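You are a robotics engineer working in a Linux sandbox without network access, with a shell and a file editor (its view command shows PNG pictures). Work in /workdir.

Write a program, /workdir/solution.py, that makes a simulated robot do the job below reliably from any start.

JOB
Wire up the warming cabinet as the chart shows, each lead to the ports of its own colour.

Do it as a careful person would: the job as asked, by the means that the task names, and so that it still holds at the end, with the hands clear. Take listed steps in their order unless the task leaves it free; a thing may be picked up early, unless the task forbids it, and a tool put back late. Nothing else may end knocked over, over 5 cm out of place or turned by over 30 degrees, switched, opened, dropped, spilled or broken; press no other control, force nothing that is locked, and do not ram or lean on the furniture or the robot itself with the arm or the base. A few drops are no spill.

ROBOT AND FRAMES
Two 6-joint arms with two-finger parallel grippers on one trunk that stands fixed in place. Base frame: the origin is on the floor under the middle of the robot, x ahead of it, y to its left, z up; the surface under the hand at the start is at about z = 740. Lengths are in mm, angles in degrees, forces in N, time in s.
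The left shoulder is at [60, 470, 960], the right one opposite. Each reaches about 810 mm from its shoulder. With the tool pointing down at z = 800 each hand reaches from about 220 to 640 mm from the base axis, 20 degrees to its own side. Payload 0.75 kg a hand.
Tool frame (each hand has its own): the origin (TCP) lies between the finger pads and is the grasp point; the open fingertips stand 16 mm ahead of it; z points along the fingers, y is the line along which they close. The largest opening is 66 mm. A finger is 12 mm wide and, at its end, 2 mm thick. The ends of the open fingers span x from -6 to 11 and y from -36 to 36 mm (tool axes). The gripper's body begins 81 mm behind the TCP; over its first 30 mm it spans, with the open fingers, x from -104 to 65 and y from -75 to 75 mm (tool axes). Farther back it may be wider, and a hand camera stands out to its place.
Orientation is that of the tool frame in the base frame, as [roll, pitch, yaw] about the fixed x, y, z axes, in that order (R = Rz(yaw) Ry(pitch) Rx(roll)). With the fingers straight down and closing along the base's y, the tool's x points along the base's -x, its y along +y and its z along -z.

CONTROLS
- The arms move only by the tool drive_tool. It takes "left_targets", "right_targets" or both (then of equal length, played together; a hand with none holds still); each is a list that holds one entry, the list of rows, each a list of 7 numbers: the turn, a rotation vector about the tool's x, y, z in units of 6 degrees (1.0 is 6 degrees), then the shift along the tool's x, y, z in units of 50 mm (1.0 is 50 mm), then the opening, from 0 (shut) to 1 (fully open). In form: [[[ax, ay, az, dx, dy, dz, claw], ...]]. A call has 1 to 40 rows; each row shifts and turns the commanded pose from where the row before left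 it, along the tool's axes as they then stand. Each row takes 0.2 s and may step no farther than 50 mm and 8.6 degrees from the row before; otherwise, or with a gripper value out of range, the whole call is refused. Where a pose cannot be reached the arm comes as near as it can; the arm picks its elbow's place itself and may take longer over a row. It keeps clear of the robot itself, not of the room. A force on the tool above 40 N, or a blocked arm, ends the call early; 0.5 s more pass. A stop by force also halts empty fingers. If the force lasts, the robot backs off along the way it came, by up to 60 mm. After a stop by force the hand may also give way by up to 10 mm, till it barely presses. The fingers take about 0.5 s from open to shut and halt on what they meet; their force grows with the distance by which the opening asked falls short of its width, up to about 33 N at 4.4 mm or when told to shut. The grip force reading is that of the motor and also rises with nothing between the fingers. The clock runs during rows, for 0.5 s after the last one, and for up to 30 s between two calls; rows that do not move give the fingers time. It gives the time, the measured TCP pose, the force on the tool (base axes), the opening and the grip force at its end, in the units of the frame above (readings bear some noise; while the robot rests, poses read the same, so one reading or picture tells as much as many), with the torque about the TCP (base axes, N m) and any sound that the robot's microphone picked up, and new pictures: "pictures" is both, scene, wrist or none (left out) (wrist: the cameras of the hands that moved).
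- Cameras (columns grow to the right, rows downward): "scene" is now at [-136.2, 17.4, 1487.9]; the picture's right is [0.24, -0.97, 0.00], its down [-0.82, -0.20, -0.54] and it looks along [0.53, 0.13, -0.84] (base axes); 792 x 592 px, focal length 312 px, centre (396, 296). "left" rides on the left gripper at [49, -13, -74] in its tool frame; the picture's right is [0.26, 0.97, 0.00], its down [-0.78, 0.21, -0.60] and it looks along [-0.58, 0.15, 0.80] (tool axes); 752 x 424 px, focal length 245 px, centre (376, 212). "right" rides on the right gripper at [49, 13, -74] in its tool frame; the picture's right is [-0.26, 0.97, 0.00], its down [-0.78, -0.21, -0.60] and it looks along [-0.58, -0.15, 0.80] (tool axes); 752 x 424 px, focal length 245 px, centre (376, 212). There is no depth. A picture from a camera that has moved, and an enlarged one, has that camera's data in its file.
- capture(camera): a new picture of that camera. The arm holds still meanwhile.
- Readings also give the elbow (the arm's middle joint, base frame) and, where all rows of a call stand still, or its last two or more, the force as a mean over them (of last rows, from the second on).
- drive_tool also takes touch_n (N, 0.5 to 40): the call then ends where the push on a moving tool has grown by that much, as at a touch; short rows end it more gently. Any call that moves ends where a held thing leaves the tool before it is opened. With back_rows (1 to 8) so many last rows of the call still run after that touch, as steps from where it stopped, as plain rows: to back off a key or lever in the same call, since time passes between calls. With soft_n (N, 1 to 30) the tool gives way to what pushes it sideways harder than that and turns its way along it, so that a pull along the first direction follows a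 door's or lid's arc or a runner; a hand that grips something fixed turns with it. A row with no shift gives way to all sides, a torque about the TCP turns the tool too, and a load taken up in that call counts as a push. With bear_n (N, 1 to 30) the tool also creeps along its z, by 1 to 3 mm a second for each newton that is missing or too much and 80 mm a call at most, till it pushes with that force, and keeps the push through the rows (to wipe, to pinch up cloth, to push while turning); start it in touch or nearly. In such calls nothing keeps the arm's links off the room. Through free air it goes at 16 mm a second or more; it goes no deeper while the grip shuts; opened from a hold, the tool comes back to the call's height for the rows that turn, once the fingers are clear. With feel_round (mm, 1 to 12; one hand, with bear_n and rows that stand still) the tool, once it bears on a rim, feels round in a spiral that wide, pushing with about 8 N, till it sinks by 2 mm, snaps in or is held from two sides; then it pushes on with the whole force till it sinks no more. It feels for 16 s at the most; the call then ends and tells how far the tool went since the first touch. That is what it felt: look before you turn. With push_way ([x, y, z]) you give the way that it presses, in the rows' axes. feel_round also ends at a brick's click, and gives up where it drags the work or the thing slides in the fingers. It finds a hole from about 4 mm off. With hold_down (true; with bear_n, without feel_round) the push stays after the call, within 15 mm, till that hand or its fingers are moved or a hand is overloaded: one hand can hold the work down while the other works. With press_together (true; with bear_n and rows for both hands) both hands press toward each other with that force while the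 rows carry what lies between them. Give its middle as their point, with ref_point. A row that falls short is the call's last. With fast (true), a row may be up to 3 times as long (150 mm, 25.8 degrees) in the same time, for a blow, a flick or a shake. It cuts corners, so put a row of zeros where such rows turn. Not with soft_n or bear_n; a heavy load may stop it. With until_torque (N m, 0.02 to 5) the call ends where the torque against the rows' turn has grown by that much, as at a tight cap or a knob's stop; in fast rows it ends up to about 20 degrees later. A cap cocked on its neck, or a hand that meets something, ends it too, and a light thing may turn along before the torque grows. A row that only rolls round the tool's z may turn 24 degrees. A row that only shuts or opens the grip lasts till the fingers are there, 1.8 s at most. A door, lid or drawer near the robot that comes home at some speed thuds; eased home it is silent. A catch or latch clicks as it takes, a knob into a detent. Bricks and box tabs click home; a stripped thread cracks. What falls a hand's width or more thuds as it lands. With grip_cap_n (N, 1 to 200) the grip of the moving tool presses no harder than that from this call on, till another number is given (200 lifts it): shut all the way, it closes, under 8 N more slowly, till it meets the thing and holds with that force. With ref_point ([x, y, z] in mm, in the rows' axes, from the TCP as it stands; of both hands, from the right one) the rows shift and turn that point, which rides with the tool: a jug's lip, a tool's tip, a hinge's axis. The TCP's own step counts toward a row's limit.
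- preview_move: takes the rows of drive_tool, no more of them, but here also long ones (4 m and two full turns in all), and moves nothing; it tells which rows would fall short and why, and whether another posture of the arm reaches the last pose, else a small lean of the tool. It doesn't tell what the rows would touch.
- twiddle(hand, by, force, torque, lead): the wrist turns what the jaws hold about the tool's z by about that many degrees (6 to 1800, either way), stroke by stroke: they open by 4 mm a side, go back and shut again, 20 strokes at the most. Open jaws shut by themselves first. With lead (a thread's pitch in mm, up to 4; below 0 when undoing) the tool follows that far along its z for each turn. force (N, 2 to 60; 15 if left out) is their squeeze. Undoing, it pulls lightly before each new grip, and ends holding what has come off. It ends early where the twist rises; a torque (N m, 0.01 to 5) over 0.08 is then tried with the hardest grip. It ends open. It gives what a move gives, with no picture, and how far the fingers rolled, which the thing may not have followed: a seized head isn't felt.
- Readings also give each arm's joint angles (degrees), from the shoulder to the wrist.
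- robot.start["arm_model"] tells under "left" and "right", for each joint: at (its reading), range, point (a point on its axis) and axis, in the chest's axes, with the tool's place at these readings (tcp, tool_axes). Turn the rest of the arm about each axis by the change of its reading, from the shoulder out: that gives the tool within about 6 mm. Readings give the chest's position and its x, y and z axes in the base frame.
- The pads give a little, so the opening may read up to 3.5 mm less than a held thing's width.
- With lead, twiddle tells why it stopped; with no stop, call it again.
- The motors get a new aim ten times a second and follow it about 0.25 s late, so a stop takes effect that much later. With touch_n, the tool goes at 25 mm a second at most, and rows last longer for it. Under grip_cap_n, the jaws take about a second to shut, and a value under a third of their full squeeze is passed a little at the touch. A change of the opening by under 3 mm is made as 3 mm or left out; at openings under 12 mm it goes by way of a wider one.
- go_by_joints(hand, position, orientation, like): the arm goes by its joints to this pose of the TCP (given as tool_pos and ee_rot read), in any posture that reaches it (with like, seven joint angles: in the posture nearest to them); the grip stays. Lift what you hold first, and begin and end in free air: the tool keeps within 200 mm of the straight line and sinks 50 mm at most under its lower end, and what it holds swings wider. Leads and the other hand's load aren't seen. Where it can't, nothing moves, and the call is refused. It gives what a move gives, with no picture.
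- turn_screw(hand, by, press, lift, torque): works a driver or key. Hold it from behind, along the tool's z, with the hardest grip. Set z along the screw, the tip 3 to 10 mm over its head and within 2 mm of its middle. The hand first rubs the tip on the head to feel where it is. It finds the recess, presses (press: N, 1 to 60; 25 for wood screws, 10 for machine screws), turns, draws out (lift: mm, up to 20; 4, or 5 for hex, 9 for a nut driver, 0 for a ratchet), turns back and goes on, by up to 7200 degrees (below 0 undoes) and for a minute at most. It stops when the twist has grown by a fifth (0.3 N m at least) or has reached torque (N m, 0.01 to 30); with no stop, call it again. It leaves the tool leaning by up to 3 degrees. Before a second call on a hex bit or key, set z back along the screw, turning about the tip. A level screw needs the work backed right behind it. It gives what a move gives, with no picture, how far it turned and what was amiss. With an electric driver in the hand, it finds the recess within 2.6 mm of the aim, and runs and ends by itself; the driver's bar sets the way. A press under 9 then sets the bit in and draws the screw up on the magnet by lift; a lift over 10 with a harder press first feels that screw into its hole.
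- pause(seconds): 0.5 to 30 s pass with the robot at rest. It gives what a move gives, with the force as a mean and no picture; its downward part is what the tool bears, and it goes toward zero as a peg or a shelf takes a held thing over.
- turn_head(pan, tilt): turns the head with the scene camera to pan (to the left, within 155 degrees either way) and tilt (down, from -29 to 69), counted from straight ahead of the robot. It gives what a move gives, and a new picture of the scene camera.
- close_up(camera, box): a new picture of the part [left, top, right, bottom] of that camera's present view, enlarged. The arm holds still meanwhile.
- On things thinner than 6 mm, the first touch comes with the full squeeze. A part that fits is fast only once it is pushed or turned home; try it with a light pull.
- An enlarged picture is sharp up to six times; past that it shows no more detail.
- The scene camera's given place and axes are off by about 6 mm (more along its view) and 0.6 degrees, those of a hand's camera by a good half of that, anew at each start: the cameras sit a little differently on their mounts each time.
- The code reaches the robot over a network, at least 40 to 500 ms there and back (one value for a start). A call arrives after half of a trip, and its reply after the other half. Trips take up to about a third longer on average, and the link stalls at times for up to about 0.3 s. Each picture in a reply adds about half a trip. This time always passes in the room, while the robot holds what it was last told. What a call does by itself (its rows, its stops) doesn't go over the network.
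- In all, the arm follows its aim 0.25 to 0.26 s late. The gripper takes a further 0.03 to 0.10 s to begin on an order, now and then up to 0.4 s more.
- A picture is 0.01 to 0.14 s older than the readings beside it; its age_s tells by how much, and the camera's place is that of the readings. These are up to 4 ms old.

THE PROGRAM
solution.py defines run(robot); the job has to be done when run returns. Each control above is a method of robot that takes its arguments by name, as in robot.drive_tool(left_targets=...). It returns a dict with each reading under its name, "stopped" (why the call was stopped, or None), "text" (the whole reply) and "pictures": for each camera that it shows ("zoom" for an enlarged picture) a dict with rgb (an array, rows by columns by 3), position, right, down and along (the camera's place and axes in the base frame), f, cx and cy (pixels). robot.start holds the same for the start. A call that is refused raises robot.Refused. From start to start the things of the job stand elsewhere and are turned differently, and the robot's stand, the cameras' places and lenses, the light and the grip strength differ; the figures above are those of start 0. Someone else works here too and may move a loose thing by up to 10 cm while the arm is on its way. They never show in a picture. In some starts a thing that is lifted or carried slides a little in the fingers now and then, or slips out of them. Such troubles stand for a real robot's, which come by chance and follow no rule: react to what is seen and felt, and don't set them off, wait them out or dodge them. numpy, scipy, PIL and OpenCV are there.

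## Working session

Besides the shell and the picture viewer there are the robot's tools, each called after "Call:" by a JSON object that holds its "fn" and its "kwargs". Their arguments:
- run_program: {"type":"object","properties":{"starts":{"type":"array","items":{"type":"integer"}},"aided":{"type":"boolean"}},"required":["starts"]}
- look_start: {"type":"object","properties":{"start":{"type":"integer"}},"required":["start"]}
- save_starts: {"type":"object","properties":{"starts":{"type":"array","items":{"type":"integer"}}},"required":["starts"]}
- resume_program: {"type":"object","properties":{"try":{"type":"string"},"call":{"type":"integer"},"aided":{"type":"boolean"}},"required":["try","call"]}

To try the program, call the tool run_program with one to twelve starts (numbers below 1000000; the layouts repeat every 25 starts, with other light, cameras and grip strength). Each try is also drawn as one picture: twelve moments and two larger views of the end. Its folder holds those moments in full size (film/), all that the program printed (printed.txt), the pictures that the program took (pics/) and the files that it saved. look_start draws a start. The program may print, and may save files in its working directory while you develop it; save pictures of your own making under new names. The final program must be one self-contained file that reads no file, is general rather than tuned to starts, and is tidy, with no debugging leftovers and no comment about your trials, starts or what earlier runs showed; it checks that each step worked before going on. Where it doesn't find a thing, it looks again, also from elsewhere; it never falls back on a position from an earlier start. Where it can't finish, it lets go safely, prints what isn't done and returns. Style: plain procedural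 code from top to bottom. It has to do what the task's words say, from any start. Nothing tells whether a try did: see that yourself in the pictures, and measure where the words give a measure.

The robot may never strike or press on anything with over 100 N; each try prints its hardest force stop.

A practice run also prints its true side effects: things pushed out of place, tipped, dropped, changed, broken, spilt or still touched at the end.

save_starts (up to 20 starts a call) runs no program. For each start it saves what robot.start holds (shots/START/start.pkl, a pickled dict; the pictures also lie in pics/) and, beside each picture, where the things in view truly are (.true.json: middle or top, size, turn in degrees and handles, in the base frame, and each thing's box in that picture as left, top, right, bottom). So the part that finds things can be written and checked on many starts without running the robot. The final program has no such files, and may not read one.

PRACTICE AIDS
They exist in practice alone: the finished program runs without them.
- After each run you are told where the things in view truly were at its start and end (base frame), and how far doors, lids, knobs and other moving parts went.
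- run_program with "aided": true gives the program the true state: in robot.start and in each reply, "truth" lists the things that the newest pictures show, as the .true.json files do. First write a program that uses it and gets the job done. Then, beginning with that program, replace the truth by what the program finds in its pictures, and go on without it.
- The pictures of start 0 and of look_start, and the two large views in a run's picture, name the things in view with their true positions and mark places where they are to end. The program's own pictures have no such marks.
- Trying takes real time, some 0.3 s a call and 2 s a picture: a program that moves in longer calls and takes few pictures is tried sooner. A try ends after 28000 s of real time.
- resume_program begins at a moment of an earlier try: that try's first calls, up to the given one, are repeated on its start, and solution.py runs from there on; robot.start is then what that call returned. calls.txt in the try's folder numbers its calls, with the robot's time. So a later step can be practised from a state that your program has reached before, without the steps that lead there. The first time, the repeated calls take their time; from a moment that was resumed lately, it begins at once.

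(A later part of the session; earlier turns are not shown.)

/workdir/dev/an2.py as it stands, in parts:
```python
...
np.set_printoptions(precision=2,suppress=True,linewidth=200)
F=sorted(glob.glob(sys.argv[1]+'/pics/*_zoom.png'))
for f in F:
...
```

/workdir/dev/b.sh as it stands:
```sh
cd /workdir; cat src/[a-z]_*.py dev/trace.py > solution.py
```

Call:
{"fn": "run_program", "kwargs": {"starts": [74,75,76,77,78,79,80,81,82,83,84,85]}}

```text
start 74: the program ran to its end; ended at 637 s after 446 calls; force stops 0; side effects: none; picture: runs/032_start74/film.png
truly, at the start (base frame, mm): red lead middle [318.0, 174.0, 743.0]; red plug middle [358.0, 292.0, 747.0], turned -59.0 degrees; red plug middle [441.0, 155.0, 747.0], turned -59.0 degrees; orange lead middle [279.0, -156.0, 743.0]; orange plug middle [414.0, 42.0, 747.0], turned -95.0 degrees; orange plug middle [358.0, -384.0, 747.0], turned -100.0 degrees; blue lead middle [284.0, -146.0, 744.0]; blue plug middle [405.0, -5.0, 747.0], turned -101.0 degrees; blue plug middle [345.0, -321.0, 747.0], turned -102.0 degrees; green lead middle [395.0, -161.0, 749.0]; green plug middle [445.0, -63.0, 747.0], turned -90.0 degrees
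truly, at the end (base frame, mm): red lead middle [386.0, 141.0, 760.0]; red plug middle [480.0, 220.0, 780.0], turned -90.0 degrees; red plug middle [479.0, 65.0, 780.0], turned -89.0 degrees; orange lead middle [364.0, -177.0, 757.0]; orange plug middle [480.0, 15.0, 780.0], turned -90.0 degrees; orange plug middle [479.0, -295.0, 779.0], turned -91.0 degrees; blue lead middle [387.0, -193.0, 758.0]; blue plug middle [478.0, -35.0, 780.0], turned -90.0 degrees; blue plug middle [479.0, -355.0, 780.0], turned -90.0 degrees; green lead middle [409.0, -170.0, 760.0]; green plug middle [482.0, -85.0, 780.0], turned -90.0 degrees
All plugs are home in the ports of their colour.

start 75: the program ran to its end; ended at 527 s after 384 calls; force stops 0; side effects: none; picture: runs/032_start75/film.png
truly, at the start (base frame, mm): red lead middle [343.0, 389.0, 743.0]; red plug middle [434.0, 474.0, 747.0], turned -87.0 degrees; red plug middle [442.0, 314.0, 747.0], turned -87.0 degrees; orange lead middle [257.0, 52.0, 742.0]; orange plug middle [414.0, 233.0, 747.0], turned -105.0 degrees; orange plug middle [306.0, -183.0, 747.0], turned -105.0 degrees; blue lead middle [288.0, -25.0, 743.0]; blue plug middle [374.0, 134.0, 747.0], turned -88.0 degrees; blue plug middle [388.0, -186.0, 747.0], turned -88.0 degrees; green lead middle [390.0, -30.0, 749.0]; green plug middle [432.0, 64.0, 747.0], turned -87.0 degrees; wiring chart middle [730.0, 330.0, 873.0], turned -85.0 degrees
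truly, at the end (base frame, mm): red lead middle [387.0, 293.0, 760.0]; red plug middle [480.0, 370.0, 780.0], turned -90.0 degrees; red plug middle [480.0, 215.0, 780.0], turned -90.0 degrees; orange lead middle [341.0, 15.0, 754.0]; orange plug middle [479.0, 165.0, 780.0], turned -91.0 degrees; orange plug middle [480.0, -145.0, 780.0], turned -91.0 degrees; blue lead middle [389.0, -41.0, 757.0]; blue plug middle [478.0, 115.0, 779.0], turned -90.0 degrees; blue plug middle [480.0, -205.0, 780.0], turned -90.0 degrees; green lead middle [409.0, -21.0, 760.0]; green plug middle [482.0, 65.0, 780.0], turned -90.0 degrees
All plugs are home in the ports of their colour.

start 76: the program ran to its end; ended at 548 s after 391 calls; force stops 0; side effects: none; picture: runs/032_start76/film.png
truly, at the start (base frame, mm): red lead middle [252.0, 317.0, 744.0]; red plug middle [375.0, 332.0, 747.0], turned -123.0 degrees; red plug middle [289.0, 198.0, 747.0], turned -122.0 degrees; orange lead middle [236.0, 19.0, 742.0]; orange plug middle [306.0, 248.0, 747.0], turned -82.0 degrees; orange plug middle [381.0, -177.0, 747.0], turned -84.0 degrees; blue lead middle [262.0, -24.0, 744.0]; blue plug middle [375.0, 106.0, 747.0], turned -109.0 degrees; blue plug middle [332.0, -196.0, 747.0], turned -98.0 degrees; green lead middle [334.0, -85.0, 749.0]; green plug middle [364.0, 7.0, 747.0], turned -87.0 degrees
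truly, at the end (base frame, mm): red lead middle [340.0, 224.0, 765.0]; red plug middle [430.0, 320.0, 779.0], turned -90.0 degrees; red plug middle [430.0, 165.0, 780.0], turned -89.0 degrees; orange lead middle [305.0, -9.0, 753.0]; orange plug middle [430.0, 115.0, 780.0], turned -91.0 degrees; orange plug middle [430.0, -195.0, 780.0], turned -90.0 degrees; blue lead middle [338.0, -94.0, 759.0]; blue plug middle [429.0, 65.0, 780.0], turned -90.0 degrees; blue plug middle [429.0, -255.0, 780.0], turned -90.0 degrees; green lead middle [359.0, -71.0, 761.0]; green plug middle [431.0, 15.0, 780.0], turned -90.0 degrees
All plugs are home in the ports of their colour.

start 77: the program ran to its end; ended at 554 s after 382 calls; force stops 0; side effects: none; picture: runs/032_start77/film.png
truly, at the start (base frame, mm): red lead middle [236.0, 257.0, 744.0]; red plug middle [334.0, 333.0, 747.0], turned -91.0 degrees; red plug middle [328.0, 175.0, 747.0], turned -92.0 degrees; orange lead middle [235.0, 3.0, 743.0]; orange plug middle [362.0, 209.0, 747.0], turned -96.0 degrees; orange plug middle [320.0, -219.0, 747.0], turned -94.0 degrees; blue lead middle [260.0, -154.0, 743.0]; blue plug middle [312.0, 23.0, 747.0], turned -77.0 degrees; blue plug middle [387.0, -289.0, 747.0], turned -77.0 degrees; green lead middle [341.0, -112.0, 749.0]; green plug middle [384.0, -14.0, 747.0], turned -94.0 degrees; wiring chart middle [711.0, 109.0, 873.0], turned -100.0 degrees
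truly, at the end (base frame, mm): red lead middle [342.0, 169.0, 765.0]; red plug middle [429.0, 270.0, 780.0], turned -89.0 degrees; red plug middle [428.0, 115.0, 780.0], turned -89.0 degrees; orange lead middle [301.0, -67.0, 753.0]; orange plug middle [430.0, 65.0, 780.0], turned -89.0 degrees; orange plug middle [429.0, -245.0, 780.0], turned -90.0 degrees; blue lead middle [339.0, -146.0, 757.0]; blue plug middle [429.0, 15.0, 780.0], turned -89.0 degrees; blue plug middle [430.0, -305.0, 780.0], turned -90.0 degrees; green lead middle [359.0, -120.0, 760.0]; green plug middle [431.0, -35.0, 780.0], turned -91.0 degrees
All plugs are home in the ports of their colour.

start 78: the program ran to its end; ended at 465 s after 382 calls; force stops 0; side effects: none; picture: runs/032_start78/film.png
truly, at the start (base frame, mm): red lead middle [323.0, 305.0, 743.0]; red plug middle [414.0, 390.0, 747.0], turned -87.0 degrees; red plug middle [422.0, 230.0, 747.0], turned -87.0 degrees; orange lead middle [313.0, -87.0, 742.0]; orange plug middle [420.0, 129.0, 747.0], turned -89.0 degrees; orange plug middle [411.0, -297.0, 747.0], turned -86.0 degrees; blue lead middle [284.0, -88.0, 744.0]; blue plug middle [341.0, 89.0, 747.0], turned -77.0 degrees; blue plug middle [408.0, -224.0, 747.0], turned -77.0 degrees; green lead middle [387.0, -37.0, 749.0]; green plug middle [413.0, 75.0, 747.0], turned -93.0 degrees
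truly, at the end (base frame, mm): red lead middle [386.0, 242.0, 759.0]; red plug middle [480.0, 320.0, 780.0], turned -90.0 degrees; red plug middle [479.0, 165.0, 780.0], turned -89.0 degrees; orange lead middle [341.0, -46.0, 753.0]; orange plug middle [480.0, 115.0, 779.0], turned -89.0 degrees; orange plug middle [479.0, -195.0, 779.0], turned -90.0 degrees; blue lead middle [389.0, -96.0, 757.0]; blue plug middle [480.0, 65.0, 780.0], turned -89.0 degrees; blue plug middle [479.0, -255.0, 779.0], turned -90.0 degrees; green lead middle [409.0, -71.0, 761.0]; green plug middle [481.0, 15.0, 780.0], turned -90.0 degrees
All plugs are home in the ports of their colour.

start 79: the program ran to its end; ended at 454 s after 384 calls; force stops 0; side effects: none; picture: runs/032_start79/film.png
truly, at the start (base frame, mm): red lead middle [300.0, 232.0, 743.0]; red plug middle [392.0, 316.0, 747.0], turned -88.0 degrees; red plug middle [398.0, 156.0, 747.0], turned -88.0 degrees; orange lead middle [272.0, -79.0, 742.0]; orange plug middle [425.0, 106.0, 747.0], turned -103.0 degrees; orange plug middle [328.0, -313.0, 747.0], turned -103.0 degrees; blue lead middle [306.0, -155.0, 743.0]; blue plug middle [360.0, 22.0, 747.0], turned -77.0 degrees; blue plug middle [433.0, -290.0, 747.0], turned -77.0 degrees; green lead middle [390.0, -112.0, 749.0]; green plug middle [431.0, -17.0, 747.0], turned -97.0 degrees; wiring chart middle [729.0, 219.0, 873.0], turned -71.0 degrees
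truly, at the end (base frame, mm): red lead middle [386.0, 192.0, 763.0]; red plug middle [480.0, 270.0, 780.0], turned -90.0 degrees; red plug middle [479.0, 115.0, 781.0], turned -90.0 degrees; orange lead middle [341.0, -89.0, 754.0]; orange plug middle [480.0, 65.0, 780.0], turned -90.0 degrees; orange plug middle [478.0, -245.0, 780.0], turned -90.0 degrees; blue lead middle [388.0, -145.0, 757.0]; blue plug middle [480.0, 15.0, 780.0], turned -90.0 degrees; blue plug middle [479.0, -305.0, 779.0], turned -91.0 degrees; green lead middle [410.0, -122.0, 760.0]; green plug middle [482.0, -35.0, 780.0], turned -90.0 degrees
All plugs are home in the ports of their colour.

start 80: the program ran to its end; ended at 487 s after 375 calls; force stops 0; side effects: none; picture: runs/032_start80/film.png
truly, at the start (base frame, mm): red lead middle [350.0, 295.0, 743.0]; red plug middle [440.0, 380.0, 747.0], turned -87.0 degrees; red plug middle [449.0, 220.0, 747.0], turned -87.0 degrees; orange lead middle [285.0, -60.0, 743.0]; orange plug middle [389.0, 157.0, 747.0], turned -86.0 degrees; orange plug middle [401.0, -271.0, 747.0], turned -89.0 degrees; blue lead middle [277.0, -31.0, 743.0]; blue plug middle [404.0, 102.0, 747.0], turned -105.0 degrees; blue plug middle [332.0, -209.0, 747.0], turned -105.0 degrees; green lead middle [385.0, -66.0, 749.0]; green plug middle [416.0, 40.0, 747.0], turned -85.0 degrees
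truly, at the end (base frame, mm): red lead middle [387.0, 242.0, 760.0]; red plug middle [480.0, 320.0, 780.0], turned -90.0 degrees; red plug middle [480.0, 165.0, 780.0], turned -89.0 degrees; orange lead middle [360.0, -77.0, 755.0]; orange plug middle [479.0, 115.0, 780.0], turned -90.0 degrees; orange plug middle [478.0, -195.0, 780.0], turned -89.0 degrees; blue lead middle [386.0, -90.0, 761.0]; blue plug middle [478.0, 65.0, 780.0], turned -90.0 degrees; blue plug middle [479.0, -255.0, 780.0], turned -90.0 degrees; green lead middle [409.0, -72.0, 760.0]; green plug middle [482.0, 14.0, 780.0], turned -89.0 degrees
All plugs are home in the ports of their colour.

start 81: the program ran to its end; ended at 474 s after 381 calls; force stops 0; side effects: none; picture: runs/032_start81/film.png
truly, at the start (base frame, mm): red lead middle [343.0, 197.0, 743.0]; red plug middle [465.0, 222.0, 747.0], turned -119.0 degrees; red plug middle [389.0, 81.0, 747.0], turned -119.0 degrees; orange lead middle [290.0, -214.0, 742.0]; orange plug middle [407.0, -4.0, 747.0], turned -93.0 degrees; orange plug middle [386.0, -434.0, 747.0], turned -93.0 degrees; blue lead middle [310.0, -201.0, 743.0]; blue plug middle [426.0, -56.0, 747.0], turned -98.0 degrees; blue plug middle [379.0, -373.0, 747.0], turned -98.0 degrees; green lead middle [392.0, -210.0, 749.0]; green plug middle [434.0, -104.0, 747.0], turned -87.0 degrees; wiring chart middle [724.0, 133.0, 873.0], turned -90.0 degrees
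truly, at the end (base frame, mm): red lead middle [387.0, 91.0, 759.0]; red plug middle [480.0, 170.0, 779.0], turned -90.0 degrees; red plug middle [480.0, 15.0, 780.0], turned -89.0 degrees; orange lead middle [340.0, -191.0, 754.0]; orange plug middle [479.0, -35.0, 780.0], turned -90.0 degrees; orange plug middle [479.0, -345.0, 779.0], turned -91.0 degrees; blue lead middle [389.0, -245.0, 757.0]; blue plug middle [480.0, -85.0, 780.0], turned -90.0 degrees; blue plug middle [478.0, -405.0, 780.0], turned -91.0 degrees; green lead middle [409.0, -222.0, 760.0]; green plug middle [481.0, -135.0, 780.0], turned -90.0 degrees
All plugs are home in the ports of their colour.

start 82: the program ran to its end; ended at 535 s after 379 calls; force stops 0; side effects: none; picture: runs/032_start82/film.png
truly, at the start (base frame, mm): red lead middle [368.0, 310.0, 743.0]; red plug middle [426.0, 420.0, 747.0], turned -68.0 degrees; red plug middle [487.0, 272.0, 747.0], turned -68.0 degrees; orange lead middle [370.0, -22.0, 742.0]; orange plug middle [471.0, 196.0, 747.0], turned -88.0 degrees; orange plug middle [483.0, -234.0, 747.0], turned -88.0 degrees; blue lead middle [392.0, -11.0, 743.0]; blue plug middle [487.0, 148.0, 747.0], turned -91.0 degrees; blue plug middle [483.0, -172.0, 747.0], turned -91.0 degrees; green lead middle [443.0, -31.0, 749.0]; green plug middle [487.0, 68.0, 747.0], turned -82.0 degrees
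truly, at the end (base frame, mm): red lead middle [436.0, 293.0, 760.0]; red plug middle [530.0, 370.0, 780.0], turned -90.0 degrees; red plug middle [529.0, 215.0, 780.0], turned -90.0 degrees; orange lead middle [390.0, 10.0, 754.0]; orange plug middle [529.0, 165.0, 779.0], turned -90.0 degrees; orange plug middle [528.0, -145.0, 780.0], turned -90.0 degrees; blue lead middle [439.0, -45.0, 757.0]; blue plug middle [530.0, 115.0, 780.0], turned -90.0 degrees; blue plug middle [529.0, -205.0, 780.0], turned -90.0 degrees; green lead middle [459.0, -21.0, 760.0]; green plug middle [532.0, 65.0, 780.0], turned -90.0 degrees
All plugs are home in the ports of their colour.

start 83: the program ran to its end; ended at 622 s after 425 calls; force stops 0; side effects: none; picture: runs/032_start83/film.png
truly, at the start (base frame, mm): red lead middle [330.0, 241.0, 743.0]; red plug middle [415.0, 332.0, 747.0], turned -83.0 degrees; red plug middle [434.0, 173.0, 747.0], turned -83.0 degrees; orange lead middle [296.0, -141.0, 742.0]; orange plug middle [379.0, 84.0, 747.0], turned -84.0 degrees; orange plug middle [426.0, -343.0, 747.0], turned -84.0 degrees; blue lead middle [259.0, -23.0, 743.0]; blue plug middle [364.0, 130.0, 747.0], turned -94.0 degrees; blue plug middle [339.0, -189.0, 747.0], turned -94.0 degrees; green lead middle [396.0, -99.0, 749.0]; green plug middle [443.0, 3.0, 747.0], turned -96.0 degrees; wiring chart middle [699.0, 226.0, 873.0], turned -90.0 degrees
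truly, at the end (base frame, mm): red lead middle [386.0, 193.0, 760.0]; red plug middle [480.0, 270.0, 780.0], turned -90.0 degrees; red plug middle [479.0, 115.0, 780.0], turned -91.0 degrees; orange lead middle [342.0, -96.0, 754.0]; orange plug middle [480.0, 65.0, 780.0], turned -90.0 degrees; orange plug middle [479.0, -245.0, 780.0], turned -90.0 degrees; blue lead middle [389.0, -145.0, 757.0]; blue plug middle [480.0, 15.0, 780.0], turned -90.0 degrees; blue plug middle [480.0, -305.0, 780.0], turned -90.0 degrees; green lead middle [409.0, -121.0, 760.0]; green plug middle [482.0, -35.0, 780.0], turned -91.0 degrees
All plugs are home in the ports of their colour.

start 84: the program ran to its end; ended at 1013 s after 632 calls; force stops 15, the hardest at 40 N; side effects: none; picture: runs/032_start84/film.png
truly, at the start (base frame, mm): red lead middle [403.0, 368.0, 743.0]; red plug middle [470.0, 473.0, 747.0], turned -73.0 degrees; red plug middle [517.0, 320.0, 747.0], turned -73.0 degrees; orange lead middle [345.0, -62.0, 743.0]; orange plug middle [446.0, 178.0, 747.0], turned -78.0 degrees; orange plug middle [434.0, -251.0, 747.0], turned -73.0 degrees; blue lead middle [322.0, -35.0, 743.0]; blue plug middle [398.0, 137.0, 747.0], turned -79.0 degrees; blue plug middle [434.0, -180.0, 747.0], turned -82.0 degrees; green lead middle [448.0, 1.0, 749.0]; green plug middle [497.0, 104.0, 747.0], turned -94.0 degrees
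truly, at the end (base frame, mm): red lead middle [464.0, 255.0, 785.0]; red plug middle [529.0, 369.0, 780.0], turned -87.0 degrees; red plug middle [529.0, 215.0, 780.0], turned -90.0 degrees; orange lead middle [418.0, -19.0, 755.0]; orange plug middle [529.0, 165.0, 781.0], turned -90.0 degrees; orange plug middle [529.0, -146.0, 780.0], turned -88.0 degrees; blue lead middle [438.0, -43.0, 756.0]; blue plug middle [530.0, 115.0, 779.0], turned -89.0 degrees; blue plug middle [529.0, -205.0, 779.0], turned -91.0 degrees; green lead middle [459.0, -22.0, 760.0]; green plug middle [532.0, 65.0, 780.0], turned -90.0 degrees
All plugs are home in the ports of their colour.

start 85: the program ran to its end; ended at 449 s after 379 calls; force stops 0; side effects: none; picture: runs/032_start85/film.png
truly, at the start (base frame, mm): red lead middle [237.0, 257.0, 744.0]; red plug middle [357.0, 288.0, 747.0], turned -115.0 degrees; red plug middle [288.0, 143.0, 747.0], turned -116.0 degrees; orange lead middle [227.0, -9.0, 743.0]; orange plug middle [313.0, 215.0, 747.0], turned -81.0 degrees; orange plug middle [369.0, -212.0, 747.0], turned -93.0 degrees; blue lead middle [251.0, -81.0, 743.0]; blue plug middle [373.0, 59.0, 747.0], turned -101.0 degrees; blue plug middle [314.0, -255.0, 747.0], turned -103.0 degrees; green lead middle [346.0, -109.0, 749.0]; green plug middle [395.0, -12.0, 747.0], turned -95.0 degrees; wiring chart middle [663.0, 142.0, 873.0], turned -85.0 degrees
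truly, at the end (base frame, mm): red lead middle [343.0, 169.0, 764.0]; red plug middle [429.0, 270.0, 779.0], turned -90.0 degrees; red plug middle [429.0, 115.0, 780.0], turned -89.0 degrees; orange lead middle [301.0, -67.0, 753.0]; orange plug middle [428.0, 65.0, 780.0], turned -90.0 degrees; orange plug middle [429.0, -245.0, 780.0], turned -90.0 degrees; blue lead middle [339.0, -146.0, 756.0]; blue plug middle [429.0, 15.0, 780.0], turned -89.0 degrees; blue plug middle [428.0, -305.0, 779.0], turned -90.0 degrees; green lead middle [359.0, -121.0, 760.0]; green plug middle [431.0, -35.0, 780.0], turned -90.0 degrees
All plugs are home in the ports of their colour.
```

View /workdir/runs/032_start84/film.png

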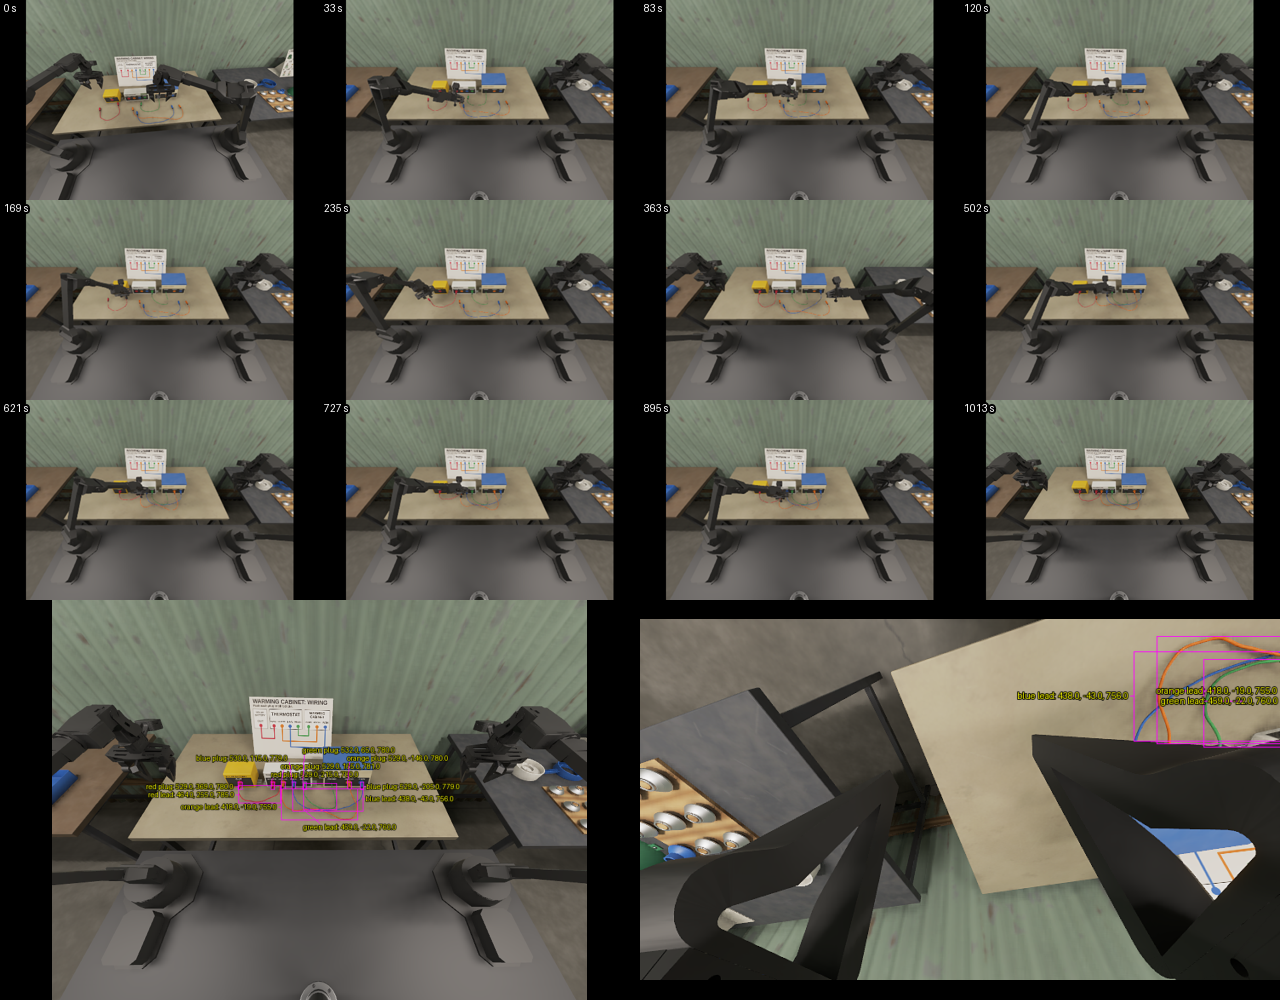

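```bash
cd /workdir && ls runs/032_start84/pics | grep png | sed 's/_zoom.png//' | tr '\n' ' ' | fold -w 200; echo; awk '{printf "%s", (substr($4,1,1)=="c"? "\n" $1 " " $2 " C" : substr($4,1,1))}' runs/032_start84/calls.txt | tr '\n' '|' | fold -w 200
```

```text
000_left.png 000_right.png 000_scene.png 003 005 011 013_scene.png 014 015 016 020 023 027 031 034 038 044 048 054 058 062 065 069 070 071 075 083 093 099 125 126 127 132 142 154 176 177 178 182 191 2
01 221 222 223 228 237 244 266 267 268 273 281 292 316 317 318 322 331 340 367 368 369 373 384 391 441 450 451 452 456 474 475 476 481 489 495 517 561 607 617 618 619 623 634 639 664 665 666 669 672 6
75 679 682 686 689 
dg|3 3.2 Cg|5 5.3 Cgdg|9 10.9 Cgt|12 15.2 C|13 15.8 C|14 16.5 Cgd|17 20.8 Cgd|20 24.9 Cgd|23 29.6 Cgd|26 33.6 Cgd|29 38.1 Cgd|32 41.9 Cdggd|37 50.1 Cgd|40 54.1 Cgggd|45 61.0 Cgd|48 65.2 Cgd|51 69.5 Cg
d|54 73.6 Cdg|57 78.1 C|58 78.8 C|59 79.4 Cgd|62 84.3 Cdgdgd|68 95.5 Cddddddd|76 109.6 Cdddd|81 117.3 Cdddddddddddddddddddg|102 152.5 C|103 153.2 C|104 153.8 Cdgd|108 160.2 Cdddddddd|117 175.8 Cdddddd
ddd|127 192.0 Cdddddddddddddddddg|146 223.7 C|147 224.4 C|148 225.0 Cdgd|152 231.8 Cddddddd|160 245.3 Cdddddddd|169 259.6 Cddddddddddddddddg|187 290.0 C|188 290.6 C|189 291.3 Cdgd|193 298.0 Cddddddd|2
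01 312.1 Cdddddd|208 323.1 Cddddddddddddddddddg|228 356.8 C|229 357.4 C|230 358.0 Cdgd|234 365.6 Cddddddd|242 379.5 Cddddddddd|252 395.4 Cddddddddddddddddddddg|274 432.6 C|275 433.3 C|276 433.9 Cdgd|2
80 440.9 Cddddddd|288 455.2 Cdddddddd|297 469.7 Cdddddddddddddddddddddddg|322 512.2 C|323 512.8 C|324 513.4 Cdgd|328 519.9 Cddddddddd|338 537.6 Cdddddd|345 548.4 Cdddddddddddddddddddddddgdddddddgdddgd
ddgddgddd|392 623.5 Cdddddddg|401 641.8 C|402 642.4 C|403 643.0 Cdgd|407 650.1 Cdddddddddddddddg|424 682.6 C|425 683.2 C|426 683.9 Cdgd|430 690.9 Cddddddd|438 705.5 Cddddd|444 714.3 Cddddddddddddddddd
ddd|465 748.5 Cdddddddddddddddddgddddddgdddddgdddgddgddd|507 813.5 Cdddddddddddddddddddddgdddddddgddddgddgddgddd|552 884.5 Cdddddddg|561 902.4 C|562 903.1 C|563 903.7 Cdgd|567 911.4 Cdddddddddd|578 92
9.2 Cdddd|583 936.8 Cddddddddddddddddddddddg|607 976.9 C|608 977.5 C|609 978.1 Cgd|612 982.4 Cgd|615 986.4 Cgd|618 990.2 Cgd|621 994.0 Cgd|624 998.0 Cggd|628 1006.4 Cgd|631 1010.3 Cg
```

```bash
cd /workdir && python3 -c "
from PIL import Image, ImageDraw
n=['368','391','441','451','456','475','495','561','607','618','639','665','669','672','675','679']
w,h=400,260
M=Image.new('RGB',(w*4,h*4))
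for i,k in enumerate(n):
    im=Image.open(f'runs/032_start84/pics/{k}_zoom.png').convert('RGB').resize((w,h))
    ImageDraw.Draw(im).text((4,4),k,fill=(255,255,0))
    M.paste(im,((i%4)*w,(i//4)*h))
M.save('/tmp/m84.png')
"
```

```text
(no output)
```

View /tmp/m84.png

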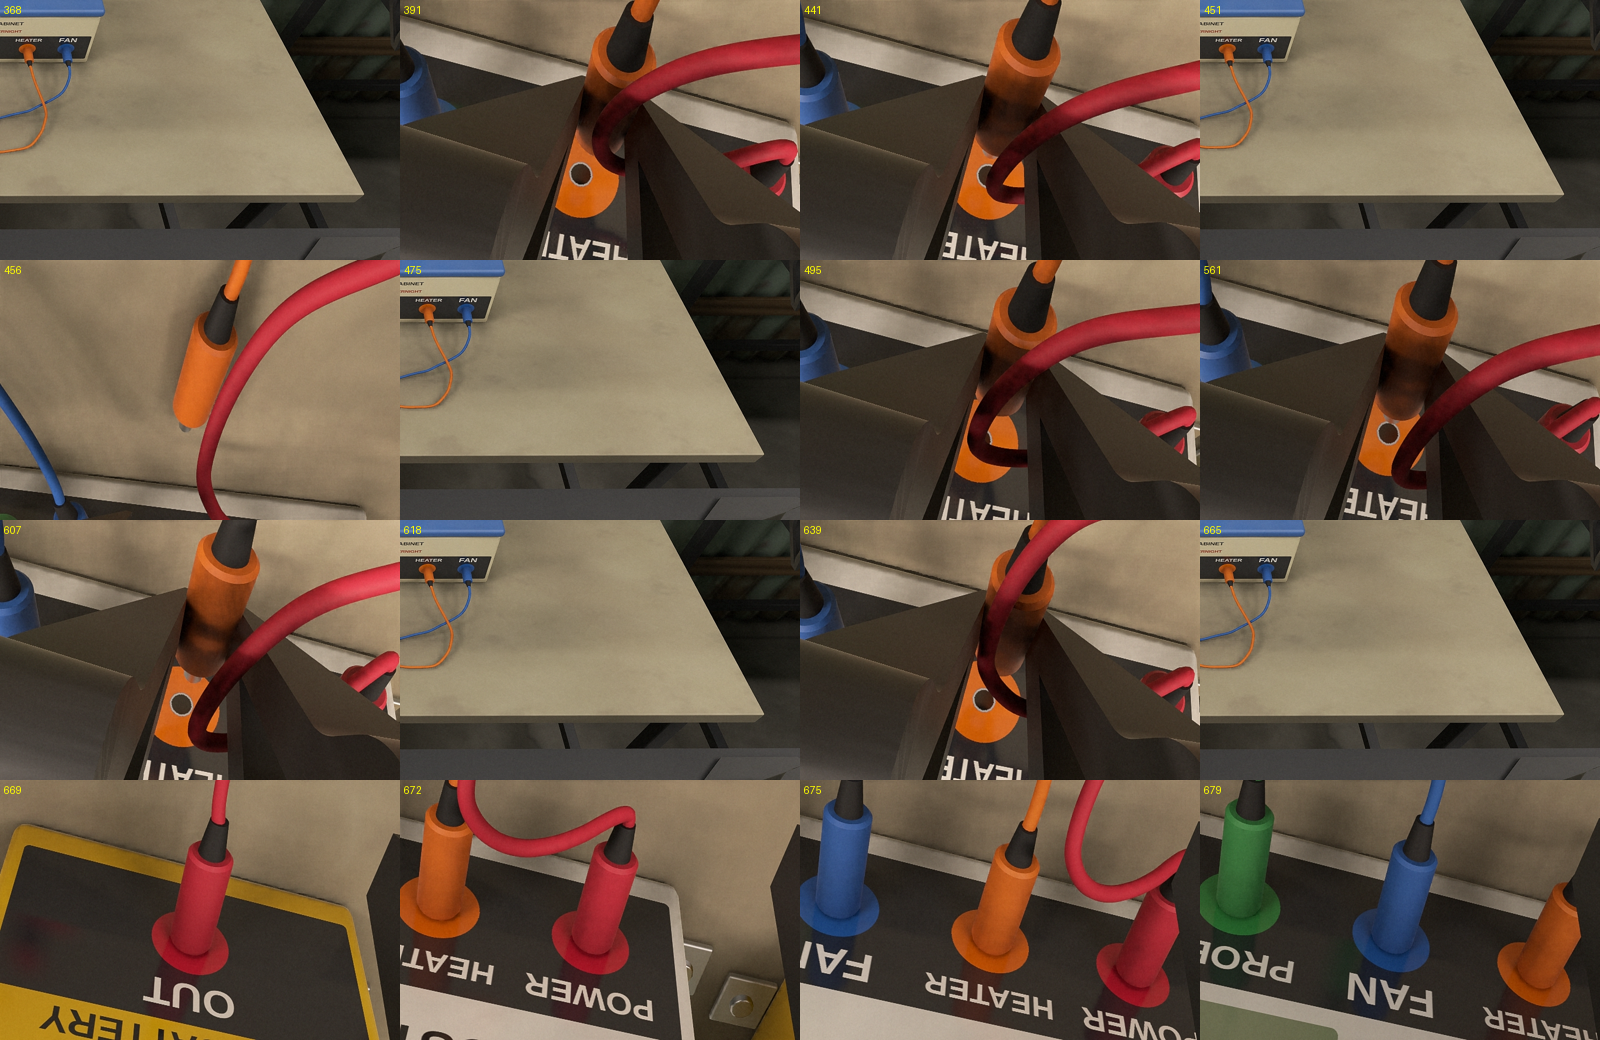

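```bash
cd /workdir && sh dev/b.sh && wc -l solution.py
```

```text
1448 solution.py
```

Call:
{"fn": "run_program", "kwargs": {"starts": [84]}}

```text
start 84: the program ran to its end; ended at 789 s after 491 calls; force stops 5, the hardest at 40 N; side effects: none; picture: runs/033_start84/film.png
truly, at the start (base frame, mm): red lead middle [403.0, 368.0, 743.0]; red plug middle [470.0, 473.0, 747.0], turned -73.0 degrees; red plug middle [517.0, 320.0, 747.0], turned -73.0 degrees; orange lead middle [345.0, -62.0, 743.0]; orange plug middle [446.0, 178.0, 747.0], turned -78.0 degrees; orange plug middle [434.0, -251.0, 747.0], turned -73.0 degrees; blue lead middle [322.0, -35.0, 743.0]; blue plug middle [398.0, 137.0, 747.0], turned -79.0 degrees; blue plug middle [434.0, -180.0, 747.0], turned -82.0 degrees; green lead middle [448.0, 1.0, 749.0]; green plug middle [497.0, 104.0, 747.0], turned -94.0 degrees
truly, at the end (base frame, mm): red lead middle [469.0, 254.0, 783.0]; red plug middle [530.0, 369.0, 780.0], turned -87.0 degrees; red plug middle [529.0, 214.0, 781.0], turned -88.0 degrees; orange lead middle [417.0, -19.0, 754.0]; orange plug middle [529.0, 165.0, 779.0], turned -89.0 degrees; orange plug middle [528.0, -146.0, 780.0], turned -88.0 degrees; blue lead middle [437.0, -42.0, 756.0]; blue plug middle [529.0, 115.0, 780.0], turned -89.0 degrees; blue plug middle [529.0, -205.0, 779.0], turned -91.0 degrees; green lead middle [459.0, -22.0, 760.0]; green plug middle [531.0, 65.0, 780.0], turned -90.0 degrees
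All plugs are home in the ports of their colour.
```

```bash
cd /workdir && cp final_v30.py solution.py && grep -n "PLAN\|RESULT" runs/033_start84/trace.txt | cut -c1-200; a=$(grep -n "PLAN orange 2" runs/033_start84/trace.txt | head -1 | cut -d: -f1); sed -n "$a,\$p" runs/033_start84/trace.txt | grep -v "^carry\|^view\|^seat" | sed 's/(the readings.*//' | cut -c1-170 | head -150
```

```text
57:PLAN green 4 left 30 0 -15 3.00 1.82 [ 46.13  35.33  76.88 -26.89  50.99  60.56] port 185 [489.76 108.86 747.  ] [547.72  64.34 780.  ] call 64
93:RESULT green 4 True
94:PLAN red 1 left 30 0 0 3.00 0.35 [ 25.66  20.91 101.94 -32.72  42.14  69.15] port 185 [511.71 325.13 747.  ] [548.38 214.11 779.36] call 106
130:RESULT red 1 True
131:PLAN red 0 left 25 0 0 3.00 1.36 [  9.28  12.47 113.35 -29.48  45.4   76.27] port 185 [464.46 471.89 747.  ] [549.71 368.82 778.69] call 148
167:RESULT red 0 True
168:PLAN blue 6 right 30 0 0 3.00 0.30 [ 44.07  18.24 106.   -30.96  37.44  60.  ] port 185 [ 430.14 -172.84  747.  ] [ 548.25 -198.62  778.86] call 190
206:RESULT blue 6 True
207:PLAN orange 5 right 40 0 0 3.00 2.66 [ 36.87   6.32 129.46 -65.3   17.41  82.06] port 185 [ 429.31 -243.11  747.  ] [ 547.5  -138.88  779.  ] call 235
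248:RESULT orange 5 True
249:PLAN blue 3 left 30 0 0 3.00 1.01 [ 55.68  27.51  90.64 -33.41  63.81  99.25] port 185 [390.95 140.72 747.  ] [549.09 114.17 779.61] call 282
287:RESULT blue 3 True
288:PLAN orange 2 left 30 0 0 3.00 0.35 [ 38.34  24.59  95.67 -31.68  45.24  69.17] port 185 [486.91 215.84 747.  ] [548.86 164.16 779.39] call 326
348:RESULT orange 2 False
349:PLAN orange 2 left 40 0 0 3.00 3.04 [ 43.27  19.57 108.83 -51.09  26.43  74.42] port 185 [471.62 170.49 747.  ] [548.86 164.16 779.39] call 402
362:RESULT orange 2 False
363:PLAN orange 2 left 30 0 0 3.00 5.26 [ 40.24  23.31  97.82 -26.14  38.01  52.04] port 185 [470.95 180.22 747.  ] [548.86 164.16 779.39] call 427
398:RESULT orange 2 True
PLAN orange 2 left 30 0 0 3.00 0.35 [ 38.34  24.59  95.67 -31.68  45.24  69.17] port 185 [486.91 215.84 747.  ] [548.86 164.16 779.39] call 326
lying [496.07 209.57 747.39] [ 5.66 -0.05] 248.36 expected [499.03 210.34 746.36]
settle [ 0.42 -0.01 -0.29]
settle [-1.23  0.63 -0.99]
settle [-0.21 -0.23 -0.74]
grasp 12.40 [-6.8  5.1  5.4]
held [ 6.22  0.06 11.79] [ -0.44 -30.76] 163.23
settle [-0.24 -1.94 -0.3 ]
held [ 6.29  0.05 11.61] [ -0.49 -30.8 ] 133.26
port [548.73 163.54 779.91] [-0.13 -0.62  0.52] 138.55
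line -9.00 [-9.14  1.98 -1.16]
line -5.00 [-4.02  2.98 -1.56]
line -1.50 [-3.78  2.53 -3.02]
line -9.00 [-9.34  0.97  0.32]
line -5.00 [-5.54  1.78 -1.  ]
line -1.50 [-1.65  1.09 -1.98]
line -9.00 [-8.47 -0.48  1.42]
line -5.00 [-4.56  0.13 -0.09]
line -1.50 [-2.5   0.37 -0.37]
push 0.00 [-0.32  0.8  -1.7 ] [-13.6  11.4   1.5] 12.40 23.60 2.50
push 0.32 [ 0.52  0.56 -0.93] [-14.2  10.7   1. ] 12.40 24.10 2.50
push 1.98 [ 1.48  0.4  -0.93] [-16.2  11.1   2.7] 12.40 23.50 2.50
push 3.52 [ 1.69  0.35 -0.93] [-18.1   9.4   2.4] 12.40 24.20 2.50
push 5.81 [ 2.3   0.63 -0.89] [-20.4  10.8   2.5] 12.40 24.20 2.50
push 7.70 [ 2.7   0.49 -0.98] [-20.3   8.6   2.3] 12.40 24.40 2.50
push 9.80 [ 3.43 -0.05 -1.05] [-26.4  12.6   0.7] 12.40 24.40 2.50
push 11.57 [ 4.05  0.24 -1.08] [-21.5   5.4   0.6] 12.40 24.00 2.50
push 13.44 [ 4.56  0.16 -1.17] [-33.4  14.4   1.6] 12.40 24.10 2.50
push 15.43 [ 4.88  0.14 -1.13] [-29.5   9.9   0.1] 12.40 23.50 2.50
   #368 drive_tool 588.30 ['stopped in row 3 (left hand): the force on the tool passed its limit at 40 N 
push 17.61 [ 5.2   0.46 -1.17] [-6.2  5.3 -0.3] 12.40 23.90 2.50
push 0.00 [ 5.14  0.4  -1.1 ] [-18.   11.9  -0.3] 12.40 23.80 5.00
push 5.07 [ 5.14  0.3  -1.09] [-13.9   5.2  -1.3] 12.40 24.60 5.00
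push 10.07 [ 5.24  0.16 -1.08] [-20.1   8.3  -2.2] 12.40 24.00 5.00
push 14.97 [ 5.44  0.02 -1.16] [-27.4   9.5  -1.9] 12.40 24.60 5.00
push 19.77 [ 6.59 -0.01  0.27] [-33.2  10.5  -2.7] 12.30 24.40 5.00
   #376 drive_tool 600.50 ['stopped in row 3 (left hand): the force on the tool passed its limit at 40 N 
push 23.62 [7.94 0.57 1.36] [-6.4  5.7 -1.9] 12.10 24.10 5.00
push 0.00 [8.17 0.18 0.77] [-27.8  16.6   6.1] 12.10 23.70 9.00
   #380 drive_tool 606.30 ['stopped in row 3 (left hand): the force on the tool passed its limit at 40 N 
push 8.78 [8.06 0.46 0.42] [-5.9  5.7 -0.5] 12.00 24.30 9.00
   #383 drive_tool 610.90 ['stopped in row 3 (left hand): the force on the tool passed its limit at 40 N 
push 0.00 [ 8.04  0.4  -0.68] [-6.1  6.3 -1.4] 12.00 24.20 13.00
   #386 drive_tool 615.30 ['stopped in row 3 (left hand): the force on the tool passed its limit at 40 N 
push 0.00 [ 8.85  0.72 -2.31] [-7.7  6.8 -1.8] 12.00 24.00 17.00
settle [-0.16  0.59  0.61]
held [ 9.32 -0.3   8.21] [  0.51 -29.47] 86.38
RESULT orange 2 False
PLAN orange 2 left 40 0 0 3.00 3.04 [ 43.27  19.57 108.83 -51.09  26.43  74.42] port 185 [471.62 170.49 747.  ] [548.86 164.16 779.39] call 402
lying [480.49 165.32 747.28] [-16.01  -0.48] 230.34 expected [484.15 164.91 746.39]
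settle [-0.95  1.86 -2.56]
settle [-2.48  5.18 -3.92]
settle [ 2.01 -0.3   1.04]
settle [-0.65  1.23 -1.07]
settle [-0.67  0.77 -1.49]
settle [-0.31 -0.17 -0.31]
grasp 12.70 [ 0.8 -2.3  3.6]
RESULT orange 2 False
PLAN orange 2 left 30 0 0 3.00 5.26 [ 40.24  23.31  97.82 -26.14  38.01  52.04] port 185 [470.95 180.22 747.  ] [548.86 164.16 779.39] call 427
lying [479.95 174.7  747.46] [-11.25  -0.28] 207.03 expected [483.48 174.65 746.39]
settle [-0.39  0.02 -0.08]
settle [-1.13  1.02 -0.16]
settle [-0.01  0.74 -1.34]
settle [-0.52  1.06 -0.13]
grasp 12.70 [-0.6  0.3  2.3]
held [ 5.79  0.15 10.17] [ -0.22 -30.38] 134.10
settle [ 1.04 -0.46  1.24]
held [ 5.39  0.1  11.39] [  0.11 -30.56] 119.94
port [549.39 163.82 779.59] [ 0.53 -0.34  0.2 ] 127.15
line -9.00 [-9.72  1.   -1.97]
line -5.00 [-6.12  1.35 -1.41]
line -1.50 [-1.24 -0.2  -0.14]
push 0.00 [ 0.92  0.15 -0.1 ] [-14.   10.2   3.9] 12.70 23.80 2.50
push 0.34 [ 2.48 -0.22 -0.15] [-17.8  13.5   6.4] 12.70 24.40 2.50
push 1.28 [ 2.8  -0.28 -0.31] [-21.6  15.    7.7] 12.70 24.30 2.50
push 3.46 [ 3.61 -0.27 -0.24] [-19.8  11.5   6.9] 12.70 24.60 2.50
push 5.15 [ 4.02 -0.35 -0.36] [-21.9  12.3   6.4] 12.70 23.70 2.50
push 7.24 [ 4.34 -0.24 -0.49] [-19.7   6.5   6.5] 12.70 24.10 2.50
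push 9.42 [ 4.44 -0.24 -0.49] [-23.1   7.3   4.8] 12.70 24.90 2.50
push 11.82 [ 4.84 -0.26 -0.55] [-26.6   8.1   5. ] 12.70 24.00 2.50
push 13.91 [ 5.16 -0.36 -0.45] [-27.3   6.4   4.8] 12.70 23.80 2.50
push 16.10 [ 5.68 -0.4  -0.49] [-32.2  10.1   5.1] 12.70 24.50 2.50
   #459 drive_tool 740.20 ['heard: snap'] 
push 18.08 [ 8.54 -0.22 -0.61] [-30.    7.9   3. ] 12.70 23.30 2.50
RESULT orange 2 True
```

```bash
cd /workdir && cmp solution.py runs/032_start84/solution.py && echo "clean build in place" && grep -c "trace\|pickle\|imwrite" solution.py
```

```text
clean build in place
0
```

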